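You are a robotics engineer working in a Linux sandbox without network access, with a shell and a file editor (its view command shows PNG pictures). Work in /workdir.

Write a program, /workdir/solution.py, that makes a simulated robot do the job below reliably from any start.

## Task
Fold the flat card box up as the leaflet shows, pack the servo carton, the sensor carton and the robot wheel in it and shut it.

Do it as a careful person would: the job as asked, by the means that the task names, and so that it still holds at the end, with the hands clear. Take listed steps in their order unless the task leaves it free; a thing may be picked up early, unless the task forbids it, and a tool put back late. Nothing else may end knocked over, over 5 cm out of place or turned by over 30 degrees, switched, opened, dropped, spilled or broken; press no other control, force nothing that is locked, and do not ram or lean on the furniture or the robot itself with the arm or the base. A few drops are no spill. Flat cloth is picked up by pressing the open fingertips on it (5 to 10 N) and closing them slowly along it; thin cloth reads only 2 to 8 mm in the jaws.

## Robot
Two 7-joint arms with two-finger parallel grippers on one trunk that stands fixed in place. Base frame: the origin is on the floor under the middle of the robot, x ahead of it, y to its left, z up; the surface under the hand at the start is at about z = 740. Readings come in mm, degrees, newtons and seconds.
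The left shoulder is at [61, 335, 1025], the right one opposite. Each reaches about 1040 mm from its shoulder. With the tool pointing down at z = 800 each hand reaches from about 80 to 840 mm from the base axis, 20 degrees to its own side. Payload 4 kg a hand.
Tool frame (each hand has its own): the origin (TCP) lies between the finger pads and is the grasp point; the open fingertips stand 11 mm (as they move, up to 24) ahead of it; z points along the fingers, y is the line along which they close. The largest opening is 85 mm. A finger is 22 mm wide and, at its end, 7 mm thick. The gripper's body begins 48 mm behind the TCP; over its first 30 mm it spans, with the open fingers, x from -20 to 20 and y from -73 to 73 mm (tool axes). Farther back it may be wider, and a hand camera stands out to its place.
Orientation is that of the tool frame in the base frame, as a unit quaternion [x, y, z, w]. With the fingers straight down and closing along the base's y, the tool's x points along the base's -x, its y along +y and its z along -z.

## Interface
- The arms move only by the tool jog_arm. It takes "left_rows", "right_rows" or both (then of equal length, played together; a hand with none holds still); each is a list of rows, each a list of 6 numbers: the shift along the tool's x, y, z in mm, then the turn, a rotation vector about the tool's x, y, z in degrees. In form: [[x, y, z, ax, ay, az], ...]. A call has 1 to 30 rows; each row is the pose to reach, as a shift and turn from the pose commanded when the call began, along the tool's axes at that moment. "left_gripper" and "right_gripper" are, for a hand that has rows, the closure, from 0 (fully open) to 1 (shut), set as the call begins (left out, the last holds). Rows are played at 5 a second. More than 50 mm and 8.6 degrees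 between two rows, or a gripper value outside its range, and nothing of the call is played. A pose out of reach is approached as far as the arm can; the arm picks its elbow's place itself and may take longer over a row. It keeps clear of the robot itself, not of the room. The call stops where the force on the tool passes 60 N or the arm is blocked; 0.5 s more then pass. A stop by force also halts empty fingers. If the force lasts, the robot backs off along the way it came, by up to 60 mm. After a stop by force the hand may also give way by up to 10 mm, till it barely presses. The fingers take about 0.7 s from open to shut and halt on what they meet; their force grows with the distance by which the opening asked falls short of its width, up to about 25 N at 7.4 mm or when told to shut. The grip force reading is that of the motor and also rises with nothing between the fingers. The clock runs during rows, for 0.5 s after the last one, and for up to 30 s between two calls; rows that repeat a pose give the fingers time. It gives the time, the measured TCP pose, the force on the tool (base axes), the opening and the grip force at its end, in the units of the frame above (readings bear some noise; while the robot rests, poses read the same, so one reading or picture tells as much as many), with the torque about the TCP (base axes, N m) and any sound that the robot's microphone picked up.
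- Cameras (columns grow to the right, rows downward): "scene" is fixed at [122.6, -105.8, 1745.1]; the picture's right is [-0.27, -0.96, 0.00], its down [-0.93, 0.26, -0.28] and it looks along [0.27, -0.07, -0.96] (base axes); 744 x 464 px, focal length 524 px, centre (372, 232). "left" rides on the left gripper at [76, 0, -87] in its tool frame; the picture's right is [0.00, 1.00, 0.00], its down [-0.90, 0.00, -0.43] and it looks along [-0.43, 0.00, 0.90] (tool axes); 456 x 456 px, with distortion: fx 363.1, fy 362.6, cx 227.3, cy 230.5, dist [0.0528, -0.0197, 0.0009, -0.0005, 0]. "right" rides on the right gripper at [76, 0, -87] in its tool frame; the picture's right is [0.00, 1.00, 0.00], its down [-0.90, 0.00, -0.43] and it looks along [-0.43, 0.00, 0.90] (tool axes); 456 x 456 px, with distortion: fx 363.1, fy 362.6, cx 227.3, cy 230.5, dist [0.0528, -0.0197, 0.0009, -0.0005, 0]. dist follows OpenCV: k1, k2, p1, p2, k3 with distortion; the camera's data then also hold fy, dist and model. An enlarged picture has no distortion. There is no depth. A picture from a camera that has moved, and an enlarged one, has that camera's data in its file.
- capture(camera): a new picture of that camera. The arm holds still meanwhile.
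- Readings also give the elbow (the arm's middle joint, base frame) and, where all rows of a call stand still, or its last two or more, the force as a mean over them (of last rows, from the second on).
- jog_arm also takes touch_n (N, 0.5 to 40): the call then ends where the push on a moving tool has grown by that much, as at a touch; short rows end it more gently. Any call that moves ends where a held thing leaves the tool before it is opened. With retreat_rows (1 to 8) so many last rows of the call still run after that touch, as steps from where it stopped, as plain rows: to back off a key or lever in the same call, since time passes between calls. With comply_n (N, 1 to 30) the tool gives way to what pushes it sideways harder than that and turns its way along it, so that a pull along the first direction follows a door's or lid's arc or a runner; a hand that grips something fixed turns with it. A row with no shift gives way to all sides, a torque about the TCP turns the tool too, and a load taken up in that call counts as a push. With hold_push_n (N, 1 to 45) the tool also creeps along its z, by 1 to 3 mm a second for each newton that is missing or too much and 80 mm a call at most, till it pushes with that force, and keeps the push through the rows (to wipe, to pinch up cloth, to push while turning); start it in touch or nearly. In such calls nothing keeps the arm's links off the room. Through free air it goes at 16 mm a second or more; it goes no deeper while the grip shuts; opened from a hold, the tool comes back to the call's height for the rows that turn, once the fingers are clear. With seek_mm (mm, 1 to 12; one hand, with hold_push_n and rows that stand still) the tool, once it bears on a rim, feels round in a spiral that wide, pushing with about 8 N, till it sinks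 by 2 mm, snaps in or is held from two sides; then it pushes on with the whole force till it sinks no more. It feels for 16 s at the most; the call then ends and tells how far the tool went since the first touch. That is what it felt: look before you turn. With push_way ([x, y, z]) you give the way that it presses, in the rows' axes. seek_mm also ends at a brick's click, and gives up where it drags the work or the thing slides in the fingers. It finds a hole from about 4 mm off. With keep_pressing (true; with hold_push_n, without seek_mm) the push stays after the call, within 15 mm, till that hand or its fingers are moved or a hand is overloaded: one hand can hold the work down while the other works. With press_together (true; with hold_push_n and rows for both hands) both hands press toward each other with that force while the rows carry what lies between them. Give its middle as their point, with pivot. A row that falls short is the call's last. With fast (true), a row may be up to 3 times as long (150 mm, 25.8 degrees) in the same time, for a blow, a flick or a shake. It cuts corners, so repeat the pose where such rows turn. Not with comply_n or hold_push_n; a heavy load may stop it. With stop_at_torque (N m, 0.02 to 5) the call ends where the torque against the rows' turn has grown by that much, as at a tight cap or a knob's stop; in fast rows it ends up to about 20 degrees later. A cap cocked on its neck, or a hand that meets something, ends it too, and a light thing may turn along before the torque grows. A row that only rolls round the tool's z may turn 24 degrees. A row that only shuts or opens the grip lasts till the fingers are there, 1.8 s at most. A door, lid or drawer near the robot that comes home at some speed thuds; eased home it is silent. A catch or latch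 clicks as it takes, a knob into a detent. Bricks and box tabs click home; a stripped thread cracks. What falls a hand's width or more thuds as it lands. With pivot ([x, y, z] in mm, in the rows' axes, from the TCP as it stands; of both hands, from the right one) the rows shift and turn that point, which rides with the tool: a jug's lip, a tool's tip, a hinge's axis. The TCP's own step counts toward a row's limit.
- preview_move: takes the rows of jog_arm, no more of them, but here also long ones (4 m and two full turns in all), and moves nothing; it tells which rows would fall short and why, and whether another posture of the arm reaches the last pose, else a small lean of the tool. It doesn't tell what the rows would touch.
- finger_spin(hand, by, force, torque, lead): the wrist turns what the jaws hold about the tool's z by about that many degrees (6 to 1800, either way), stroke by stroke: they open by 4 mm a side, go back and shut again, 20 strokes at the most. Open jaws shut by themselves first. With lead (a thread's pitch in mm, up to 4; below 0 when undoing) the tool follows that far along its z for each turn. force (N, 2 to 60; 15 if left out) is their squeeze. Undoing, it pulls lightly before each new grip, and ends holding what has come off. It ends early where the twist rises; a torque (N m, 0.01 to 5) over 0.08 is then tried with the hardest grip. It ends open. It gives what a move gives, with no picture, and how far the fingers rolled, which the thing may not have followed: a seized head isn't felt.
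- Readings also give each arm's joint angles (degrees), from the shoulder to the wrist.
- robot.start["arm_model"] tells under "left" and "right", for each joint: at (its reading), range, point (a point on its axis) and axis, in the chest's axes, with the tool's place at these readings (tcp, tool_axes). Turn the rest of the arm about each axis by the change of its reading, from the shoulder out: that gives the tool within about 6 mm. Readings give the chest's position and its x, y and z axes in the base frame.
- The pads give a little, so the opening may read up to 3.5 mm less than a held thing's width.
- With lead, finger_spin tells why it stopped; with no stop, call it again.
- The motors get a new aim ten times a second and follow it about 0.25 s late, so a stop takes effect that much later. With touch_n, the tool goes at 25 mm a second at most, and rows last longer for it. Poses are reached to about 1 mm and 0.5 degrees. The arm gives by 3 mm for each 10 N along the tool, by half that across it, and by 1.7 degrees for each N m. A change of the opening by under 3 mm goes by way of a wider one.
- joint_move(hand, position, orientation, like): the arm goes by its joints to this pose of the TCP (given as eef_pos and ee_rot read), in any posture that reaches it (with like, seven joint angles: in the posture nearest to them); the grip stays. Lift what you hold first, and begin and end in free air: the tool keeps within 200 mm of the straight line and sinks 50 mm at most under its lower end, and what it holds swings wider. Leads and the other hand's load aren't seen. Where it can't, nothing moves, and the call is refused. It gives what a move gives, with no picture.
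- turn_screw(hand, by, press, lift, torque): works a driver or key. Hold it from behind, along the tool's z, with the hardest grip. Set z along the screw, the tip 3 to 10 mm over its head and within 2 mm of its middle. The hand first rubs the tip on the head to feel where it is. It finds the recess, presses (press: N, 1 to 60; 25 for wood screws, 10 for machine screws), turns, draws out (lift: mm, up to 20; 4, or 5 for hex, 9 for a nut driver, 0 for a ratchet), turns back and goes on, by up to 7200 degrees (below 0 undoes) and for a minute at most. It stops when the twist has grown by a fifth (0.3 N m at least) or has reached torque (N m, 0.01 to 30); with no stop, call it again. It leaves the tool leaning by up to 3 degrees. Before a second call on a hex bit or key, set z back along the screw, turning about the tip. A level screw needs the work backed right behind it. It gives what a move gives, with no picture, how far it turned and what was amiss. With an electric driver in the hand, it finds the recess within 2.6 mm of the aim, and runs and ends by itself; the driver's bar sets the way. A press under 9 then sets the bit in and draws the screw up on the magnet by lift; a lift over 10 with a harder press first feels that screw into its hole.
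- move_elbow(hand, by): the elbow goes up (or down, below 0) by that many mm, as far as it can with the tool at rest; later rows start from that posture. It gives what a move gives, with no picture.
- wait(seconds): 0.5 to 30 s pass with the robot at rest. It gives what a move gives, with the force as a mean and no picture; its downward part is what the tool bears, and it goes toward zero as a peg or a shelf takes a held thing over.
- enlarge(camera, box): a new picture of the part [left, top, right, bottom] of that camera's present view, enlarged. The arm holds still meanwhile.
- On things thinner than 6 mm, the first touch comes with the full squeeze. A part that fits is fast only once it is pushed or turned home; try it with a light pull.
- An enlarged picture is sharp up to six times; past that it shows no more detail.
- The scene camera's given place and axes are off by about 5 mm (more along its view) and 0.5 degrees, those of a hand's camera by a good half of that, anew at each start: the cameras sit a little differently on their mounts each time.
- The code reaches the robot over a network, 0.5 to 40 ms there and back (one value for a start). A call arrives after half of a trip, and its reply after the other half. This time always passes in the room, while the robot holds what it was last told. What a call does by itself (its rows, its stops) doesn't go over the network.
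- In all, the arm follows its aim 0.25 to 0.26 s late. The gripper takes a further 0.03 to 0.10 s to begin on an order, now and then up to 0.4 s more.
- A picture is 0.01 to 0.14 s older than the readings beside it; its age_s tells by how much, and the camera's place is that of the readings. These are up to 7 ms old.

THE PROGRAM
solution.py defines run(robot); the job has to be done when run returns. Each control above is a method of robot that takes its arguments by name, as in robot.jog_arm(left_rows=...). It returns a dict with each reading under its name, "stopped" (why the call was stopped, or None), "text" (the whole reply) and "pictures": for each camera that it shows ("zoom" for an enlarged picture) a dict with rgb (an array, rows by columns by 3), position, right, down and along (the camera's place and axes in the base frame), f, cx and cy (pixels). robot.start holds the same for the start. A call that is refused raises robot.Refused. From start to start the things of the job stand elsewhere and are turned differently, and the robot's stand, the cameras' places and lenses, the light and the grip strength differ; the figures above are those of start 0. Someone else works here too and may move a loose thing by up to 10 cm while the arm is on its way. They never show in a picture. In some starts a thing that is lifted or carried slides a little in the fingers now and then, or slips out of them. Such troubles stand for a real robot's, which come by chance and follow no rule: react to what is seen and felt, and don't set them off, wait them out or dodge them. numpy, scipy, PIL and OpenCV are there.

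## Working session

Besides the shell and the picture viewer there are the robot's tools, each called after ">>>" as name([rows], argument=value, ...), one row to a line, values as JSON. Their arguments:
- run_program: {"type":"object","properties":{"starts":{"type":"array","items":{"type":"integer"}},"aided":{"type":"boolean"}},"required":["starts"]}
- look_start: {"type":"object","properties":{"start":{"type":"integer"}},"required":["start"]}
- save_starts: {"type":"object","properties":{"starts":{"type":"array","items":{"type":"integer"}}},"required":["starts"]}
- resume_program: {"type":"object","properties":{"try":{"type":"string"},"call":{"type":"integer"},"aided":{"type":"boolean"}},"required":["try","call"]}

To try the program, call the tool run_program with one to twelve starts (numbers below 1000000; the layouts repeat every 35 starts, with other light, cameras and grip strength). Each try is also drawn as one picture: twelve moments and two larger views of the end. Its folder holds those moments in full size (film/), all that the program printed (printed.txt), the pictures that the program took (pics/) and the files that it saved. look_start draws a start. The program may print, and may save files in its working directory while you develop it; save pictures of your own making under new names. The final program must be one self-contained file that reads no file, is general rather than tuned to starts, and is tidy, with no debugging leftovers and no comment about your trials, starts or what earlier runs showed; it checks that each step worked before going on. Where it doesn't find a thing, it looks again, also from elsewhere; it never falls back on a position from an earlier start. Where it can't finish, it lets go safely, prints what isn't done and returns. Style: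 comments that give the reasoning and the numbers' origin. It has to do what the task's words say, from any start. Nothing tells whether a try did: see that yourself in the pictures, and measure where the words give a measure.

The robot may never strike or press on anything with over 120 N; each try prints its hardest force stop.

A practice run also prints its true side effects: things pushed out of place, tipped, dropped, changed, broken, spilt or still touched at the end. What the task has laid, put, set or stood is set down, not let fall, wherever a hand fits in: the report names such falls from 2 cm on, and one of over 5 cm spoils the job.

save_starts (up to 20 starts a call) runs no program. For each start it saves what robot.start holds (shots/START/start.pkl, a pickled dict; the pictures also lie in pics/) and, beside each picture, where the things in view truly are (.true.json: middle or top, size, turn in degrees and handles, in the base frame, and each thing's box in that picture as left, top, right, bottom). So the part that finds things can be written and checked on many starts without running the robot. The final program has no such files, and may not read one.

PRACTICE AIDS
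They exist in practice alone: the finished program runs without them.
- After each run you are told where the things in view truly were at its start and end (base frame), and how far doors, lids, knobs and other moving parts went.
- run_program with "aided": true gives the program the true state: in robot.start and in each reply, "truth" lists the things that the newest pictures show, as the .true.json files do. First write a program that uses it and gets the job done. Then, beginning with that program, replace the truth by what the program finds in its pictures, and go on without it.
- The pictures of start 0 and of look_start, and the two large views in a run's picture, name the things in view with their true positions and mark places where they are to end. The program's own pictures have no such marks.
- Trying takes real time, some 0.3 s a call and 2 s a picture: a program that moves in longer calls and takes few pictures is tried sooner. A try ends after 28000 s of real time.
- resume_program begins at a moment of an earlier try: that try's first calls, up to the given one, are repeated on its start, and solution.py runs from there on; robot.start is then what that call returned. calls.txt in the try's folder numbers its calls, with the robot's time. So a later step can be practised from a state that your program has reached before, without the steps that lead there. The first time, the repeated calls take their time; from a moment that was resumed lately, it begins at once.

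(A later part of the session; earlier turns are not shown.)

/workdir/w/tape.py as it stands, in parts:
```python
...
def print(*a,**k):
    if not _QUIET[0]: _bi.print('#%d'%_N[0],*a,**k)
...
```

```bash
cd /workdir && ls && ls w
```

```text
pics
runs
shots
solution.py
start0
w
e1.py
e2.py
e3.py
e4.py
e5.py
e6.py
e7.py
ex.py
leaf.png
lib.py
m.png
mk.sh
mont.py
o00.png
o01.png
o02.png
o03.png
o04.png
o05.png
o06.png
o07.png
o08.png
o09.png
o10.png
o11.png
o12.png
o13.png
o14.png
o15.png
o16.png
o17.png
o18.png
o19.png
o20.png
o21.png
o22.png
o23.png
o24.png
o25.png
o26.png
o27.png
o28.png
o29.png
o30.png
o31.png
o32.png
o33.png
o34.png
ortho.png
ortho.py
ortho_raw.png
sheet0.png
sheet1.png
sheet2.png
tape.py
```

```bash
cd /workdir && cat w/lib.py w/ex.py w/e5.py w/e7.py w/mk.sh w/tape.py
```

```text
import numpy as np, cv2, pickle, time
from scipy.spatial.transform import Rotation as Rot
np.set_printoptions(precision=1,suppress=True,linewidth=200)
V=lambda *a: np.array(a,float)
def unit(v): v=np.asarray(v,float); return v/np.linalg.norm(v)
def rot(axis,deg): return Rot.from_rotvec(unit(axis)*np.radians(deg)).as_matrix()
def frame(z,x):
    z=unit(z); x=unit(np.asarray(x,float)-z*np.dot(x,z)); return np.c_[x,np.cross(z,x),z]
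def down(az): return frame([0,0,-1],[np.cos(np.radians(az)),np.sin(np.radians(az)),0])
class Bot:
    def __init__(s,robot):
        s.r=robot; s.last=robot.start; s.cmd={h:s.pose(h) for h in ('left','right')}; s.n=0
    def pose(s,h): return V(*s.last[h+'_eef_pos']),Rot.from_quat(s.last[h+'_ee_rot']).as_matrix()
    def force(s,h): return V(*s.last[h+'_ft_force'])
    def call(s,name,**k):
        r=getattr(s.r,name)(**k); s.n+=1
        if 'left_eef_pos' in r: s.last=r
        return r
    def play(s,paths,grip={},**kw):
        n=max(len(p) for p in paths.values())
        paths={h:p+[p[-1]]*(n-len(p)) for h,p in paths.items()}
        for i in range(0,n,30):
            a=dict(kw)
            for h,p in paths.items():
                p0,R0=s.cmd[h]
                a[h+'_rows']=[[float(v) for v in np.r_[R0.T@(q-p0),np.degrees(Rot.from_matrix(R0.T@R).as_rotvec())]] for q,R in p[i:i+30]]
                if h in grip: a[h+'_gripper']=grip[h]
            r=s.call('jog_arm',**a)
            for h,p in paths.items(): s.cmd[h]=p[i:i+30][-1]
            if extra(r): print('   >>',[e[:170] for e in extra(r)])
            if 'out of reach' in r['text'] or 'blocked' in r['text']: raise Exception(str((r['left_joint angles'],r['right_joint angles'])))
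            if r['stopped']:
                for h in paths: s.cmd[h]=s.pose(h)
                break
        return r
    def line(s,a,b,step=45,turn=8,n=1):
        (p,R),(q,Q)=a,b; w=Rot.from_matrix(R.T@Q).as_rotvec()
        n=max(n,int(np.ceil(max(np.linalg.norm(q-p)/step,np.degrees(np.linalg.norm(w))/turn))))
        return [(p+(q-p)*k/n,R@Rot.from_rotvec(w*k/n).as_matrix()) for k in range(1,n+1)]
    def route(s,h,way,step=45,turn=8):
        out=[];a=s.cmd[h]
        for b in way: out+=s.line(a,b,step,turn); a=b
        return out
    def go(s,h,p=None,R=None,step=45,grip=None,hold=0,**kw):
        p=s.cmd[h][0] if p is None else V(*p); R=s.cmd[h][1] if R is None else R
        return s.play({h:s.route(h,[(p,R)],step)+[(p,R)]*hold},{} if grip is None else {h:grip},**kw)
    def show(s,h,tag=''):
        p,R=s.pose(h); q,Q=s.cmd[h]
        print(tag,h,'t',s.last['time'],'p',p,'err',p-q,np.degrees(Rot.from_matrix(R@Q.T).as_rotvec()),'F',s.force(h),'w',s.last[h+'_gripper_width'])
    def truth(s,cams=('scene',)):
        d={}
        for c in cams:
            r=s.r.capture(camera=c); s.n+=1
            for t in r.get('truth',[]): d[t['name'].replace('flat card box ','')]=t
        return d
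    def angles(s,tag='',cams=('scene',)):
        d=s.truth(cams); b=d.get('flat card box')
        print(tag,'n',s.n,{k:t['now'] for k,t in d.items() if 'now' in t}, b and (b['centre'],b['yaw'],b['tilt']))
        return d
class Arm:
    def __init__(s,start,h):
        m=start['arm_model'][h]; s.h=h
        s.at=V(*m['at']); s.lim=np.array(m['range']); s.pt=np.array(m['point'])+start['chest position']
        s.ax=np.array([unit(a) for a in m['axis']]); s.tcp=V(*m['tcp'])+start['chest position']
        s.R=Rot.from_matrix(np.array(m['tool_axes']).T).as_matrix()
        s.K=[np.array([[0,-a[2],a[1]],[a[2],0,-a[0]],[-a[1],a[0],0]]) for a in s.ax]
    def fk(s,q):
        R=np.eye(3); t=np.zeros(3); P=np.zeros((7,3)); A=np.zeros((7,3))
        for i,d in enumerate(np.radians(q-s.at)):
            P[i]=R@s.pt[i]+t; A[i]=R@s.ax[i]
            Ri=np.eye(3)+np.sin(d)*s.K[i]+(1-np.cos(d))*s.K[i]@s.K[i]
            R=R@Ri; t=P[i]-R@s.pt[i]
        return R@s.tcp+t,R@s.R,P,A
    def best(s,p,R):
        sg=1 if s.h=='left' else -1
        w=p-R[:,2]*310-s.pt[1]; j1=np.degrees(np.arctan2(-sg*w[1],w[0])); az=np.degrees(np.arctan2(sg*R[1,0],R[0,0]))
        out=[]
        for j3 in (-20,-35,-5,-50,10):
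            q=V(j1+j3*0.6,40,j3,85,-j3*0.6,55,(-az-j1+180)%360-180)
            for k in range(40):
                t,Q,P,A=s.fk(q)
                e=np.r_[p-t,300*Rot.from_matrix(R@Q.T).as_rotvec()]
                if np.linalg.norm(e)<0.3: break
                J=np.r_[np.cross(A,t-P).T,300*A.T]; J[:,2]=0
                d=np.degrees(J.T@np.linalg.solve(J@J.T+100*np.eye(6),e)); q+=d*min(1,15/abs(d).max())
            else: continue
            q[6]=(q[6]+180)%360-180
            m=np.minimum(q-s.lim[:,0],s.lim[:,1]-q).min()
            if m>15: return q
            out.append((m,q))
        return max(out,key=lambda o:o[0])[1]
def jmove(b,h,p,R,like=None):
    if like is None: like=Arm(b.r.start,h).best(p,R)
    r=b.call('joint_move',hand=h,position=[float(v) for v in p],orientation=[float(v) for v in Rot.from_matrix(R).as_quat()],like=[float(v) for v in like])
    b.cmd[h]=(p,R)
    if extra(r): print('jm',extra(r))
    return r
def extra(r):
    return [l for l in r['text'].split('\n') if not l.startswith(('time','chest','left_eef','right_eef','left_ee','right_ee','left_ft','right_ft','left_grip','right_grip','left_joint','right_joint','left_elbow','right_elbow','left joints','right joints','left_mean','right_mean','truth','left_still','right_still','stops so far'))]
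DN=V(0,0,-1)
def ahead(w): return 24+57.15*(np.sqrt(1-(w/114.3-0.103)**2)-0.9947)
def tool(cam,lean=(0,0)):
    """camera toward cam (x,y), top of the tool leaning toward lean (degrees along x,y)"""
    R=frame(DN,[*cam,0]); a=np.hypot(*lean)
    return rot([-lean[1],lean[0],0],a)@R if a else R
class X:
    """experiment helper working in the box frame; pt = point of the tool that is steered"""
    def __init__(s,robot):
        s.b=Bot(robot); T={t['name']:t for t in robot.start['truth']}; s.T=T
        s.set(T['flat card box']); s.pt={h:V(0,0,24) for h in('left','right')}
    def set(s,bx): s.B=rot([0,0,1],bx['yaw']); s.O=V(*bx['centre'][:2],740)
    def P(s,h,p,R): R=s.B@R; return s.O+s.B@V(*p)-R@s.pt[h],R
    def tip(s,h): p,R=s.b.pose(h); return s.B.T@(p+R@s.pt[h]-s.O)
    def F(s,h): return s.B.T@V(*s.b.last.get(h+'_mean force',s.b.force(h)))
    def sh(s,tag='',hs=('left','right')): print(tag,'t%.0f'%s.b.last['time'],*['%s %s F%s'%(h[0],s.tip(h),s.F(h)) for h in hs])
    def jm(s,h,p,R): return jmove(s.b,h,*s.P(h,p,R))
    def mv(s,step=45,hold=0,grip={},turn=8,**w):
        kw={k:w.pop(k) for k in list(w) if k not in('left','right')}
        legs=max(len(v) for v in w.values()); paths={h:[] for h in w}; at={h:s.b.cmd[h] for h in w}
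        for i in range(legs):
            to={h:s.P(h,*w[h][min(i,len(w[h])-1)]) for h in w}
            n=max(len(s.b.line(at[h],to[h],step,turn)) for h in w)
            for h in w: paths[h]+=s.b.line(at[h],to[h],step,turn,n)
            at=to
        for h in w: paths[h]+=[paths[h][-1]]*hold
        return s.b.play(paths,grip,**kw)
    def ang(s,tag='',cams=('scene',),upd=False,only=None):
        d=s.b.truth(cams); bx=d.get('flat card box')
        short=lambda k:''.join(w[0] for w in k.split())+('' if ' ' in k else k[1:3])
        print(tag,' '.join('%s %.0f'%(short(k),d[k]['now']) for k in sorted(d) if abs(d[k].get('now',0))>0.9 and (only is None or short(k) in only.split())), bx and ('%s %.0f %.0f'%(s.B.T@(V(*bx['centre'])-s.O),bx['yaw'],bx['tilt'])))
        if upd and bx: s.set(bx)
        return d
cs=lambda a:(np.cos(np.radians(a)),np.sin(np.radians(a)))
def N(l=0): return tool((-1,0),(l,0))
def Fa(l=0): return tool((-1,0),(-l,0))
def carry(x,name,to,az=None):
    b=x.b; t=x.T[name]; a=(t['yaw']+90)%180-90 if 'wheel' not in name else 0
    p=V(*t['centre'][:2],740+27); U=V(0,0,70)
    jmove(b,'left',p+U,down(a)); b.go('left',p,grip=0,step=20,hold=1); b.go('left',grip=1,hold=2); print(name,b.last['left_gripper_width'])
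    q=V(*to,740+27); R=down(90 if az is None else az)
    b.play({'left':b.route('left',[(p+U,down(a)),(q+U,R),(q+U/5,R)])}); b.go('left',q,step=5,hold=1)
    b.go('left',grip=0.1,hold=2); b.play({'left':b.route('left',[(q+U,R),(V(450,q[1],860),R)])})
NEAR=tool((1,0)); FAR=tool((-1,0))
def slide(x,to,yaw):
    b=x.b
    x.jm('right',(0,215,60),FAR); x.jm('left',(0,-110,60),NEAR)
    x.mv(left=[((0,-110,12),NEAR)],right=[((0,215,12),FAR)],grip={'left':1,'right':1},hold=1)
    x.mv(left=[((0,-110,-5),NEAR)],right=[((0,215,-5),FAR)],step=6,hold=1)
    x.set({'centre':to,'yaw':yaw})
    x.mv(left=[((0,-110,-5),NEAR)],right=[((0,215,-5),FAR)],step=6,hold=2); x.sh('slid')
    x.mv(left=[((0,-110,75),NEAR)],right=[((0,215,75),FAR)]); x.ang('slid',upd=True)
def press(x,h,xy,R,F=35):
    x.pt[h]=V(0,0,24); z=-12
    x.mv(**{h:[((*xy,14),R)]})
    for i in range(3):
        x.mv(**{h:[((*xy,z),R)]},step=7,hold=2); f=x.F(h)[2]
        if abs(f-F)<5: break
        z-=np.clip((F-f)*0.5,-8,8)
    x.sh('press %.0f'%z,[h])
def fold(x,h,hinge,u,L,over,zo=24,H=14,dwell=20):
    u=V(*u); hinge=V(*hinge); x.pt[h]=V(-11,0,24); U=V(*u,0)
    def at(e,z,l=0): return ((*(hinge+u*e),z),tool(u,u*l))
    def mv(pts,**k): return x.mv(**{h:[at(*p) for p in pts]},**k)
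    mv([(L+6,75),(L+6,8)],hold=1); pre=12
    mv([(L+6,-2),(L-pre,-2)],step=5,hold=2)
    for i in range(3):
        f=x.F(h)@U; x.sh('sq %.1f'%pre)
        if f>H-2: break
        pre+=np.clip((H-f)*0.9,0,6); mv([(L-pre,-2)],hold=2)
    shift=(x.tip(h)[:2]-hinge)@u-L
    mv([(L*cs(a)[0]-pre,L*cs(a)[1]) for a in (4,10,20,30)]+[(L*cs(40)[0]-pre+2,L*cs(40)[1])],step=3,hold=2); x.sh('up'); x.ang()
    hinge=hinge+u*shift
    mv([(L*cs(25)[0],L*cs(25)[1]),(L+6,12),(L+6,3),(L-6,3)],step=7)
    mv([(L*cs(a)[0]-6,L*cs(a)[1]-10,l) for a,l in((25,2),(35,5),(45,10))]+[(0,zo,10)],step=5,hold=1); x.sh('90'); x.ang()
    c,s=cs(over); r=L-8
    mv([(r*cs(a)[0]+1.5*cs(a)[1]-2,min(1.5+r*cs(a)[1]-1.5*cs(a)[0],zo+(a-90)/3),10) for a in np.linspace(100,over,6)],step=6,hold=dwell); x.sh('over'); x.ang()
    mv([(0,zo+8,10),(25,zo+8,10),(25,75,0)],step=15); x.ang('rel',upd=True)
def sides(x):
    x.mv(left=[((160,0,75),NEAR)],right=[((-60,0,75),FAR)]); press(x,'right',(-60,0),FAR)
    fold(x,'left',(91.5,0),(1,0),53.2,143)
    x.pt['left']=V(0,0,24); x.mv(left=[((60,0,75),NEAR)],right=[((-60,0,75),FAR)]); press(x,'left',(60,0),NEAR)
    fold(x,'right',(-91.5,0),(-1,0),53.2,143)
    x.mv(left=[((60,0,75),NEAR)])
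    x.pt={h:V(0,0,24) for h in x.pt}
def ears(x,h,sy,R):
    for sx in (1,-1):
        def at(a,z=22,r=38):
            c,s=cs(a); d=V(-sx*s,sy*c); n=V(sx*c,sy*s)
            return ((*(V(sx*93,sy*78.2)+r*d+n*(1.5+13*abs(c)+11*abs(s))),z),R)
        x.mv(**{h:[at(-35,80),at(-35)]},step=25)
        x.mv(**{h:[at(a) for a in range(-20,161,10)]},step=12,hold=10); x.sh('ear',[h]); x.ang()
        x.mv(**{h:[at(a) for a in range(140,59,-20)]+[at(60,80)]},step=25)
RF=tool((0,-1)); RB=tool((0,1)); RH=tool((0,1),(0,25))
def allears(x):
    R=tool((0,-1),(0,-15))
    x.jm('right',(0,150,100),RB); x.jm('left',(0,-110,90),R)
    press(x,'left',(0,-110),R,25)
    ears(x,'right',1,RB)
    x.mv(left=[((0,-130,80),RF)],right=[((0,60,80),RH)])
    press(x,'right',(0,50),RH)
    ears(x,'left',-1,RF)
    x.ang('ears',('scene','left','right'),upd=True)
def prefix(robot):
    x=X(robot); b=x.b
    jmove(b,'right',V(450,-450,1000),down(0))
    carry(x,'servo carton',(645,125)); carry(x,'sensor carton',(725,115))
    slide(x,(370,40),180); sides(x); allears(x)
    return x
def run(robot): prefix(robot)
def now(x,tag='',only=None,hs=('left',)):
    d={t['name'][14:]:t for t in x.b.last['truth'] if t['name'].startswith('flat')}
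    short=lambda k:''.join(w[0] for w in k.split())+('' if ' ' in k else k[1:3])
    x.sh(tag+' '+' '.join('%s %.0f'%(short(k),d[k]['now']) for k in sorted(d) if 'now' in d[k] and (only is None or short(k) in only.split()))+' w%.0f'%x.b.last[hs[0]+'_gripper_width'],hs)
def front(x):
    b=x.b; h='left'; u=V(0,-1); hinge=V(0,-81.5); L=110.5; x.pt[h]=V(-11,0,24); on='fw wt iw ls rs lfe rfe'
    def at(e,z,l=0): return ((*(hinge+u*e),z),tool(u,u*l))
    def mv(pts,**k): return x.mv(**{h:[at(*p) for p in pts]},**k)
    b.truth(('scene',)); pre=9
    mv([(L+6,80),(L+6,8)],hold=1)
    mv([(L+6,-1),(L-pre,-1)],step=5,hold=2); now(x,'sq',on)
    mv([(L*cs(a)[0]-pre,L*cs(a)[1]) for a in (4,10,20,30)]+[(L*cs(40)[0]-pre+2,L*cs(40)[1])],step=5,hold=2); now(x,'up',on)
    mv([(L*cs(25)[0],L*cs(25)[1]),(L+6,20),(L+6,5)],step=10); now(x,'off',on)
    mv([(L-6,5)]+[(L*cs(a)[0]-5,L*cs(a)[1]-15,l) for a,l in((20,2),(30,5),(45,10),(60,10),(75,10))]+[(0,93,5)],step=8,hold=1); now(x,'90',on)
    for pts in ([(-15,91,0),(-32,86,0)],[(-42,76,0)],[(-48,66,0)],[(-52,56,0)],[(-56,46,0)],[(-56,34,0)]):
        mv(pts,step=5,hold=1); now(x,'roll',on)
    mv([(-56,34,0)],hold=10)
    mv([(-52,58,0),(-35,85,0),(5,100,0),(50,90,0)],step=12); now(x,'rel',on)
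    def D(y,z,l,w):
        x.pt[h]=V(0,-w/2,ahead(max(w,10))); return ((0,y,z),tool((-1,0),(0,-l)))
    x.mv(left=[D(-160,80,20,45),D(-140,38,45,45)],grip={h:1-45/85}); b.truth(('scene',))
    for y,z,l,w in ((-100,38,45,45),(-83,40,45,45),(-82,40,30,45),(-82,40,15,45),(-82,38,0,45),(-82,28,0,45),(-82,20,0,33),(-82,18,0,21),(-77,18,0,0)):
        x.mv(left=[D(y,z,l,w)],grip={h:1-w/85},step=6,turn=5,hold=1); now(x,'l%d w%d'%(l,w),on)
    x.mv(left=[D(-77,18,0,0)],hold=4); now(x,'held',on)
    x.mv(left=[D(-78,18,0,0)],grip={h:0.6},hold=3); now(x,'open',on)
    x.mv(left=[D(-78,100,0,0)]); x.ang('end',('scene','left','right'),upd=True)
def run(robot):
    x=prefix(robot); front(x)
#!/bin/bash
# mk.sh "files" [try call]
cd /workdir
if [ -n "$2" ]; then R="_RESUME=('$2',$3)"; else R="_RESUME=None"; fi
(cat $1; echo; echo $R; cat w/tape.py) > solution.py
python3 -c "import ast;ast.parse(open('solution.py').read())"

import pickle as _pk, traceback as _tb
class _Tape:
    def __init__(s,robot):
        s.r=robot; s.Refused=robot.Refused; s.log=[]; s.old=[]
        s.start=robot.start
        if _RESUME:
            st,old=_pk.load(open('/workdir/runs/%s/tape.pkl'%_RESUME[0],'rb')); s.start=st; s.old=old[:_RESUME[1]]
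    def __getattr__(s,name):
        def f(**k):
            i=len(s.log)
            if i<len(s.old):
                if s.old[i][0]!=name: print('TAPE MISMATCH',i+1,s.old[i][0],name)
                r=s.old[i][2]
                if i==len(s.old)-1: _QUIET[0]=False
            else: r=getattr(s.r,name)(**k)
            s.log.append((name,k,r)); _N[0]=len(s.log); return r
        return f
_N=[0]
_QUIET=[bool(_RESUME)]
import builtins as _bi
def print(*a,**k):
    if not _QUIET[0]: _bi.print('#%d'%_N[0],*a,**k)
_run=run
def run(robot):
    t=_Tape(robot)
    try: _run(t)
    except Exception: _bi.print(_tb.format_exc()[-1200:])
    finally: _pk.dump((t.start,t.log),open('tape.pkl','wb'))
```

```bash
cd /workdir && ls runs && ls runs/028*/ runs/028*/film && tail -30 runs/028*/printed.txt && ls shots/2 shots/2/pics; nproc
```

```text
003_start0
004_start3
005_start3
006_start10
007_start2
008_start2
009_start2
010_start2
011_start2
012_start2
013_start2
014_start2
015_start2
016_start2
017_start2
018_start2
019_start2
020_start2
021_start2
022_start2
023_start2
024_start2
025_start2
026_start2
027_start2
028_start2
runs/028_start2/:
calls.txt
film
film.png
pics
printed.txt
solution.py
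tape.pkl

runs/028_start2/film:
00_209s.png
01_225s.png
02_225s.png
03_238s.png
04_238s.png
05_242s.png
06_242s.png
07_255s.png
08_255s.png
09_260s.png
10_260s.png
11_260s.png
#90 90 fw 83 iw 6 lfe 87 ls 74 rfe 87 rs 73 wt 13 w0 t225 l [  0.3 -81.4  93.8] F[ 0.1 -2.1  0.9]
#91 roll fw 98 iw 11 lfe 124 ls 72 rfe 123 rs 72 wt 21 w0 t228 l [ -0.6 -49.8  86.3] F[ 1.3 -3.7  2.5]
#92 roll fw 99 iw 13 lfe 127 ls 70 rfe 129 rs 71 wt 35 w0 t229 l [ -0.7 -39.7  77.4] F[ 0.4 -2.9  3.1]
#93 roll fw 101 iw 13 lfe 131 ls 71 rfe 134 rs 71 wt 48 w0 t230 l [ -0.9 -33.8  68.8] F[-0.2 -3.3  6.2]
#94 roll fw 101 iw 18 lfe 135 ls 72 rfe 136 rs 71 wt 47 w0 t232 l [ -0.7 -32.1  65.4] F[ 3.6 -8.3 22. ]
#95 roll fw 102 iw 25 lfe 137 ls 73 rfe 138 rs 72 wt 44 w0 t233 l [ -1.1 -31.4  63.3] F[  7.  -15.7  35.4]
#96    >> ['stopped in row 4 (left hand): the force on the tool passed its limit at 64 N (the readings are from after the stop); the commanded pose is now the measured one']
#96 roll fw 100 iw 24 lfe 133 ls 72 rfe 133 rs 72 wt 44 w0 t234 l [ -2.8 -29.4  65.8] F[ 1.3 -1.7  9.2]
#97    >> ['stopped in row 3 (left hand): the force on the tool passed its limit at 72 N (the readings are from after the stop); the commanded pose is now the measured one']
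#98 rel fw 57 iw 14 lfe 82 ls 72 rfe 83 rs 71 wt 23 w0 t238 l [  -1.4 -131.1   85.1] F[ 0.2  1.  -0.8]
#101 l45 w45 fw 94 iw 14 lfe 101 ls 72 rfe 101 rs 72 wt 23 w45 t244 l [  0.2 -99.1  34.9] F[-0.3 -1.1  0.5]
#102 l45 w45 fw 96 iw 18 lfe 110 ls 72 rfe 110 rs 72 wt 33 w46 t245 l [  0.3 -83.5  36.9] F[-0.1 -1.7  2. ]
#103 l30 w45 fw 98 iw 22 lfe 123 ls 72 rfe 124 rs 72 wt 42 w48 t247 l [ -0.  -82.1  40. ] F[ 0.2 -2.  11.4]
#104 l15 w45 fw 87 iw 29 lfe 108 ls 73 rfe 109 rs 73 wt 47 w51 t249 l [ -0.  -80.2  40.5] F[0.6 1.9 7.2]
#105 l0 w45 fw 91 iw 28 lfe 110 ls 75 rfe 111 rs 74 wt 45 w53 t251 l [ -0.1 -81.8  35.6] F[-0.3  0.2  4.4]
#106 l0 w45 fw 93 iw 32 lfe 114 ls 76 rfe 115 rs 76 wt 44 w54 t252 l [ -0.3 -78.3  29.1] F[-0.2  4.3 10. ]
#107 l0 w33 fw 92 iw 37 lfe 114 ls 77 rfe 115 rs 77 wt 43 w64 t253 l [ -0.1 -78.2  21.1] F[-0.5  4.   9.3]
#108 l0 w21 fw 88 iw 40 lfe 109 ls 77 rfe 111 rs 76 wt 44 w68 t255 l [ -0.4 -77.7  19. ] F[-0.6  3.8 10.4]
#109 l0 w0 fw 85 iw 43 lfe 104 ls 77 rfe 106 rs 76 wt 44 w71 t256 l [  0.  -72.6  18.4] F[ 0.8  4.5 10.4]
#110 held fw 84 iw 44 lfe 104 ls 77 rfe 105 rs 77 wt 44 w71 t257 l [  0.  -73.   18.1] F[ 1.1  4.3 10. ]
#111 open fw 83 iw 45 lfe 103 ls 77 rfe 104 rs 77 wt 44 w70 t258 l [ -0.2 -73.5  18.2] F[0.8 3.8 9.5]
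#115 end fw 58 iw 22 lbe 81 lfe 82 ls 77 rbe 82 rfe 83 rs 77 wt 24 [-3.  5.  1.] -180 0
shots/2:
pics
start.pkl

shots/2/pics:
000_left.json
000_left.png
000_left.true.json
000_right.json
000_right.png
000_right.true.json
000_scene.json
000_scene.png
000_scene.true.json
2
```

View /workdir/w/leaf.png

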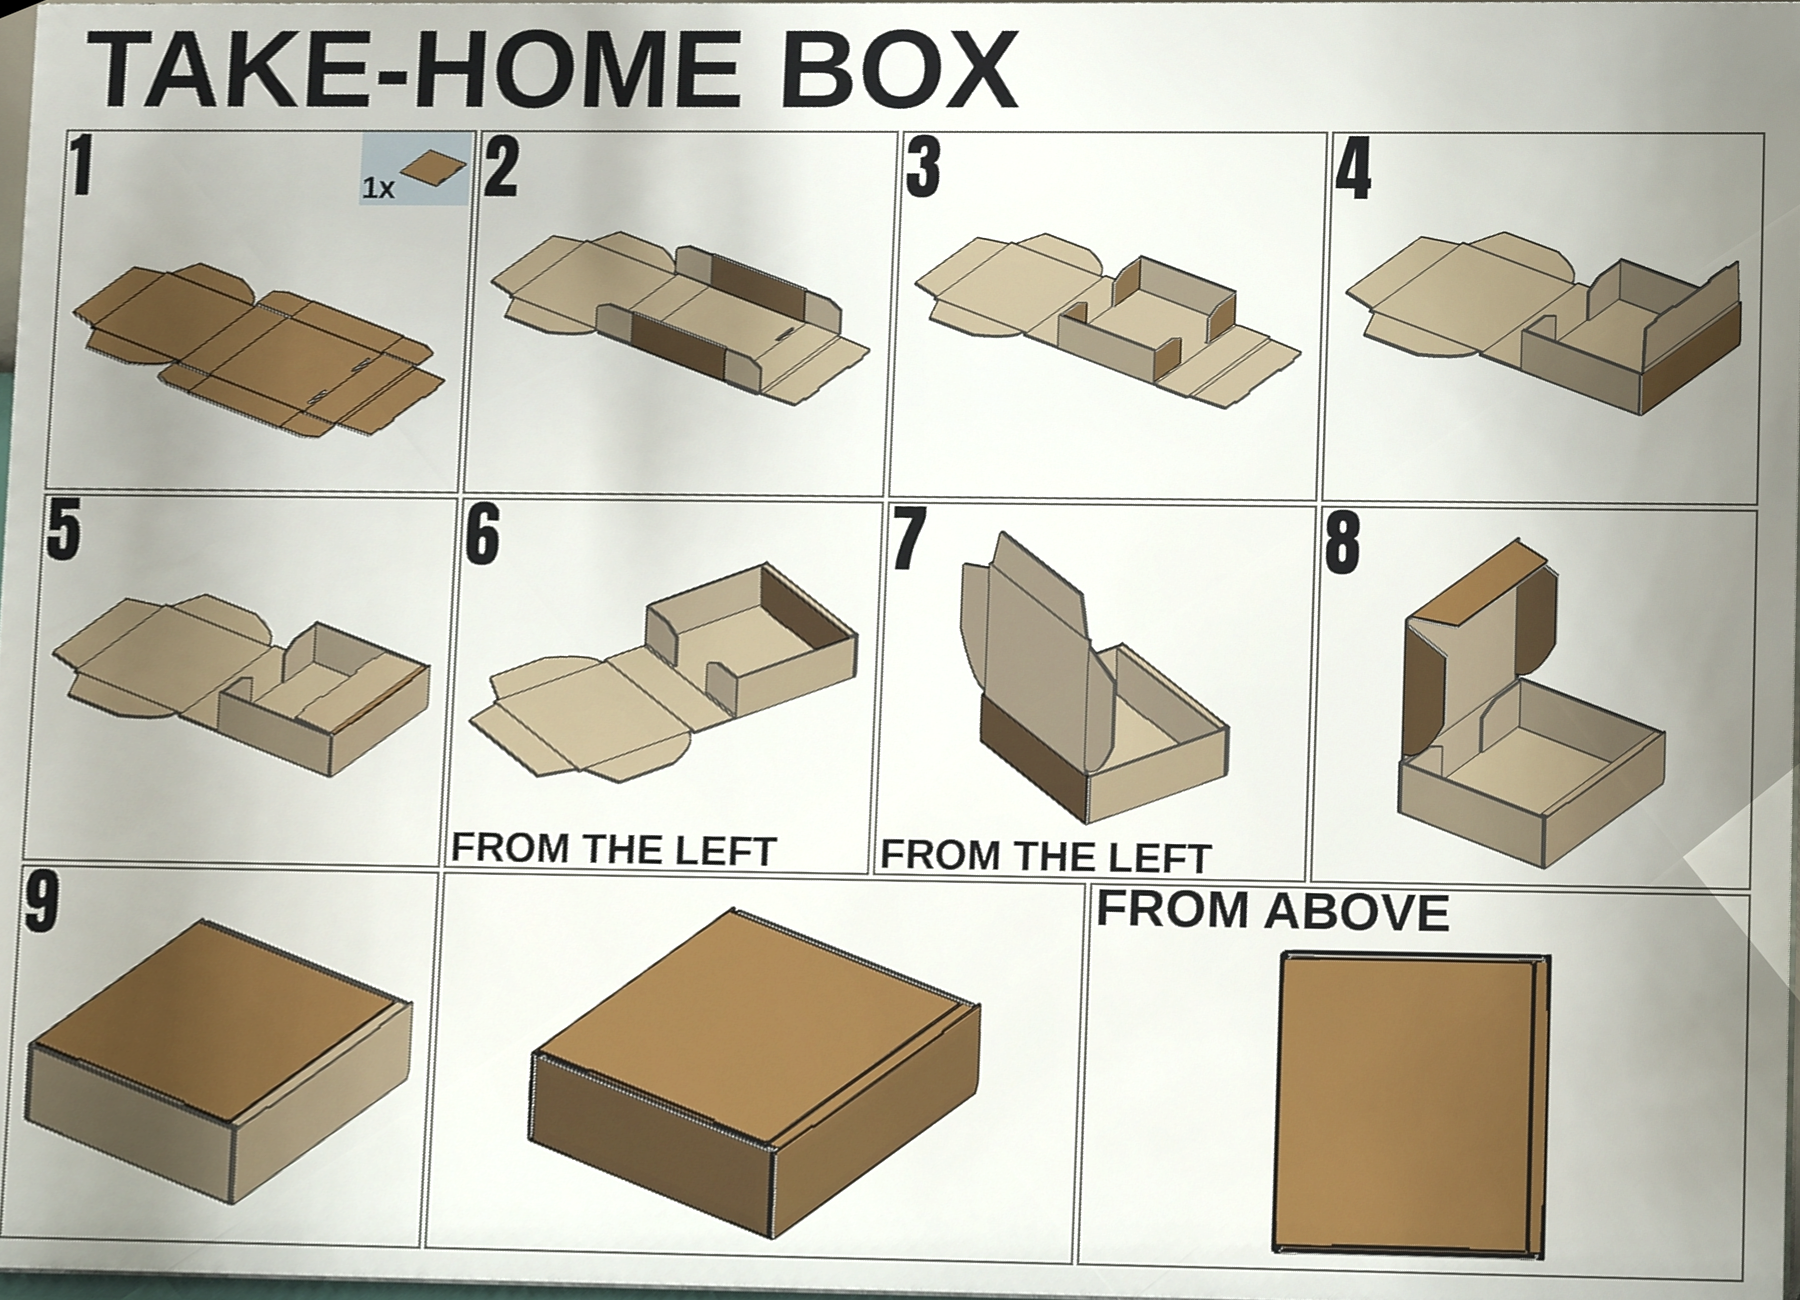

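```bash
cd /workdir && ls runs/028*/pics && cat shots/2/pics/000_scene.true.json | python3 -c "
import json,sys
d=json.load(sys.stdin)
for t in (d if isinstance(d,list) else d.get('things',d)): print(t)
" | cut -c1-420
```

```text
129_scene.json
129_scene.png
143_scene.json
143_scene.png
144_left.json
144_left.png
145_right.json
145_right.png
{'name': 'flat card box', 'centre': [425.0, -216.0, 741.0], 'size': [183.0, 163.0, 3.0], 'yaw': -177.0, 'tilt': 0, 'foot_top_z': [740.0, 743.0], 'box': [356, 158, 450, 257]}
{'name': 'servo carton', 'centre': [411.0, 88.0, 752.0], 'size': [58.0, 44.0, 24.0], 'yaw': 141.0, 'tilt': 0, 'foot_top_z': [740.0, 764.0], 'box': [233, 165, 272, 202]}
{'name': 'flat card box inside', 'top': [425.0, -217.0, 743.0], 'size': [156.0, 126.0], 'yaw': -177.0}
{'name': 'sensor carton', 'centre': [248.0, -61.0, 750.0], 'size': [62.0, 36.0, 20.0], 'yaw': -115.0, 'tilt': 0, 'foot_top_z': [740.0, 760.0], 'box': [288, 259, 326, 294]}
{'name': 'robot wheel', 'centre': [561.0, 141.0, 750.0], 'size': [55.0, 55.0, 20.0], 'yaw': 131.0, 'tilt': 0, 'foot_top_z': [740.0, 760.0], 'box': [233, 99, 261, 127]}
{'name': 'flat card box left side', 'centre': [543.0, -210.0, 741.0], 'moves': 'turns', 'axis': [0.05, -1.0, 0.0], 'pivot': [517.0, -211.0, 741.0], 'now': 0.0, 'shut_open': [90.0, 0.0], 'box': [372, 135, 452, 169]}
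{'name': 'box leaflet', 'centre': [697.0, -174.0, 873.0], 'size': [420.0, 193.0, 265.0], 'yaw': -86.0, 'tilt': 0, 'foot_top_z': [740.0, 1005.0], 'box': [298, 0, 523, 134]}
{'name': 'flat card box left back ear', 'centre': [548.0, -317.0, 741.0], 'handles': [[539.0, -341.0, 741.0]], 'moves': 'turns', 'axis': [-1.0, -0.05, 0.0], 'pivot': [548.0, -288.0, 741.0], 'now': 0.0, 'shut_open': [90.0, 0.0], 'box': [449, 146, 480, 172]}
{'name': 'flat card box back wall', 'centre': [430.0, -324.0, 741.0], 'moves': 'turns', 'axis': [-1.0, -0.05, 0.0], 'pivot': [429.0, -297.0, 741.0], 'now': -0.0, 'shut_open': [90.0, 0.0], 'box': [440, 169, 477, 261]}
{'name': 'flat card box left front ear', 'centre': [538.0, -103.0, 741.0], 'handles': [[526.0, -80.0, 741.0]], 'moves': 'turns', 'axis': [1.0, 0.05, 0.0], 'pivot': [540.0, -132.0, 741.0], 'now': -0.0, 'shut_open': [90.0, 0.0], 'box': [343, 133, 375, 158]}
{'name': 'flat card box front wall', 'centre': [420.0, -107.0, 741.0], 'moves': 'turns', 'axis': [1.0, 0.05, 0.0], 'pivot': [421.0, -134.0, 741.0], 'now': -0.0, 'shut_open': [90.0, 0.0], 'box': [329, 154, 370, 245]}
{'name': 'flat card box wall top', 'centre': [419.0, -78.0, 741.0], 'moves': 'turns', 'axis': [1.0, 0.05, 0.0], 'pivot': [419.0, -81.0, 741.0], 'now': -0.0, 'shut_open': [90.0, 0.0], 'box': [326, 156, 344, 239]}
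{'name': 'flat card box right side', 'centre': [307.0, -221.0, 741.0], 'moves': 'turns', 'axis': [-0.05, 1.0, 0.0], 'pivot': [334.0, -220.0, 741.0], 'now': 0.0, 'shut_open': [90.0, 0.0], 'box': [353, 245, 439, 283]}
{'name': 'flat card box lid', 'centre': [435.0, -427.0, 741.0], 'moves': 'turns', 'axis': [-1.0, -0.05, 0.0], 'pivot': [432.0, -350.0, 741.0], 'now': 0.0, 'shut_open': [90.0, 0.0], 'box': [468, 175, 553, 270]}
{'name': 'flat card box left lid wing', 'centre': [543.0, -425.0, 741.0], 'handles': [[560.0, -437.0, 741.0]], 'moves': 'turns', 'axis': [0.05, -1.0, 0.0], 'pivot': [522.0, -423.0, 741.0], 'now': 0.0, 'shut_open': [90.0, 0.0], 'box': [480, 158, 549, 184]}
{'name': 'flat card box right back ear', 'centre': [312.0, -329.0, 741.0], 'handles': [[318.0, -351.0, 741.0]], 'moves': 'turns', 'axis': [-1.0, -0.05, 0.0], 'pivot': [310.0, -299.0, 741.0], 'now': 0.0, 'shut_open': [90.0, 0.0], 'box': [435, 258, 469, 285]}
```

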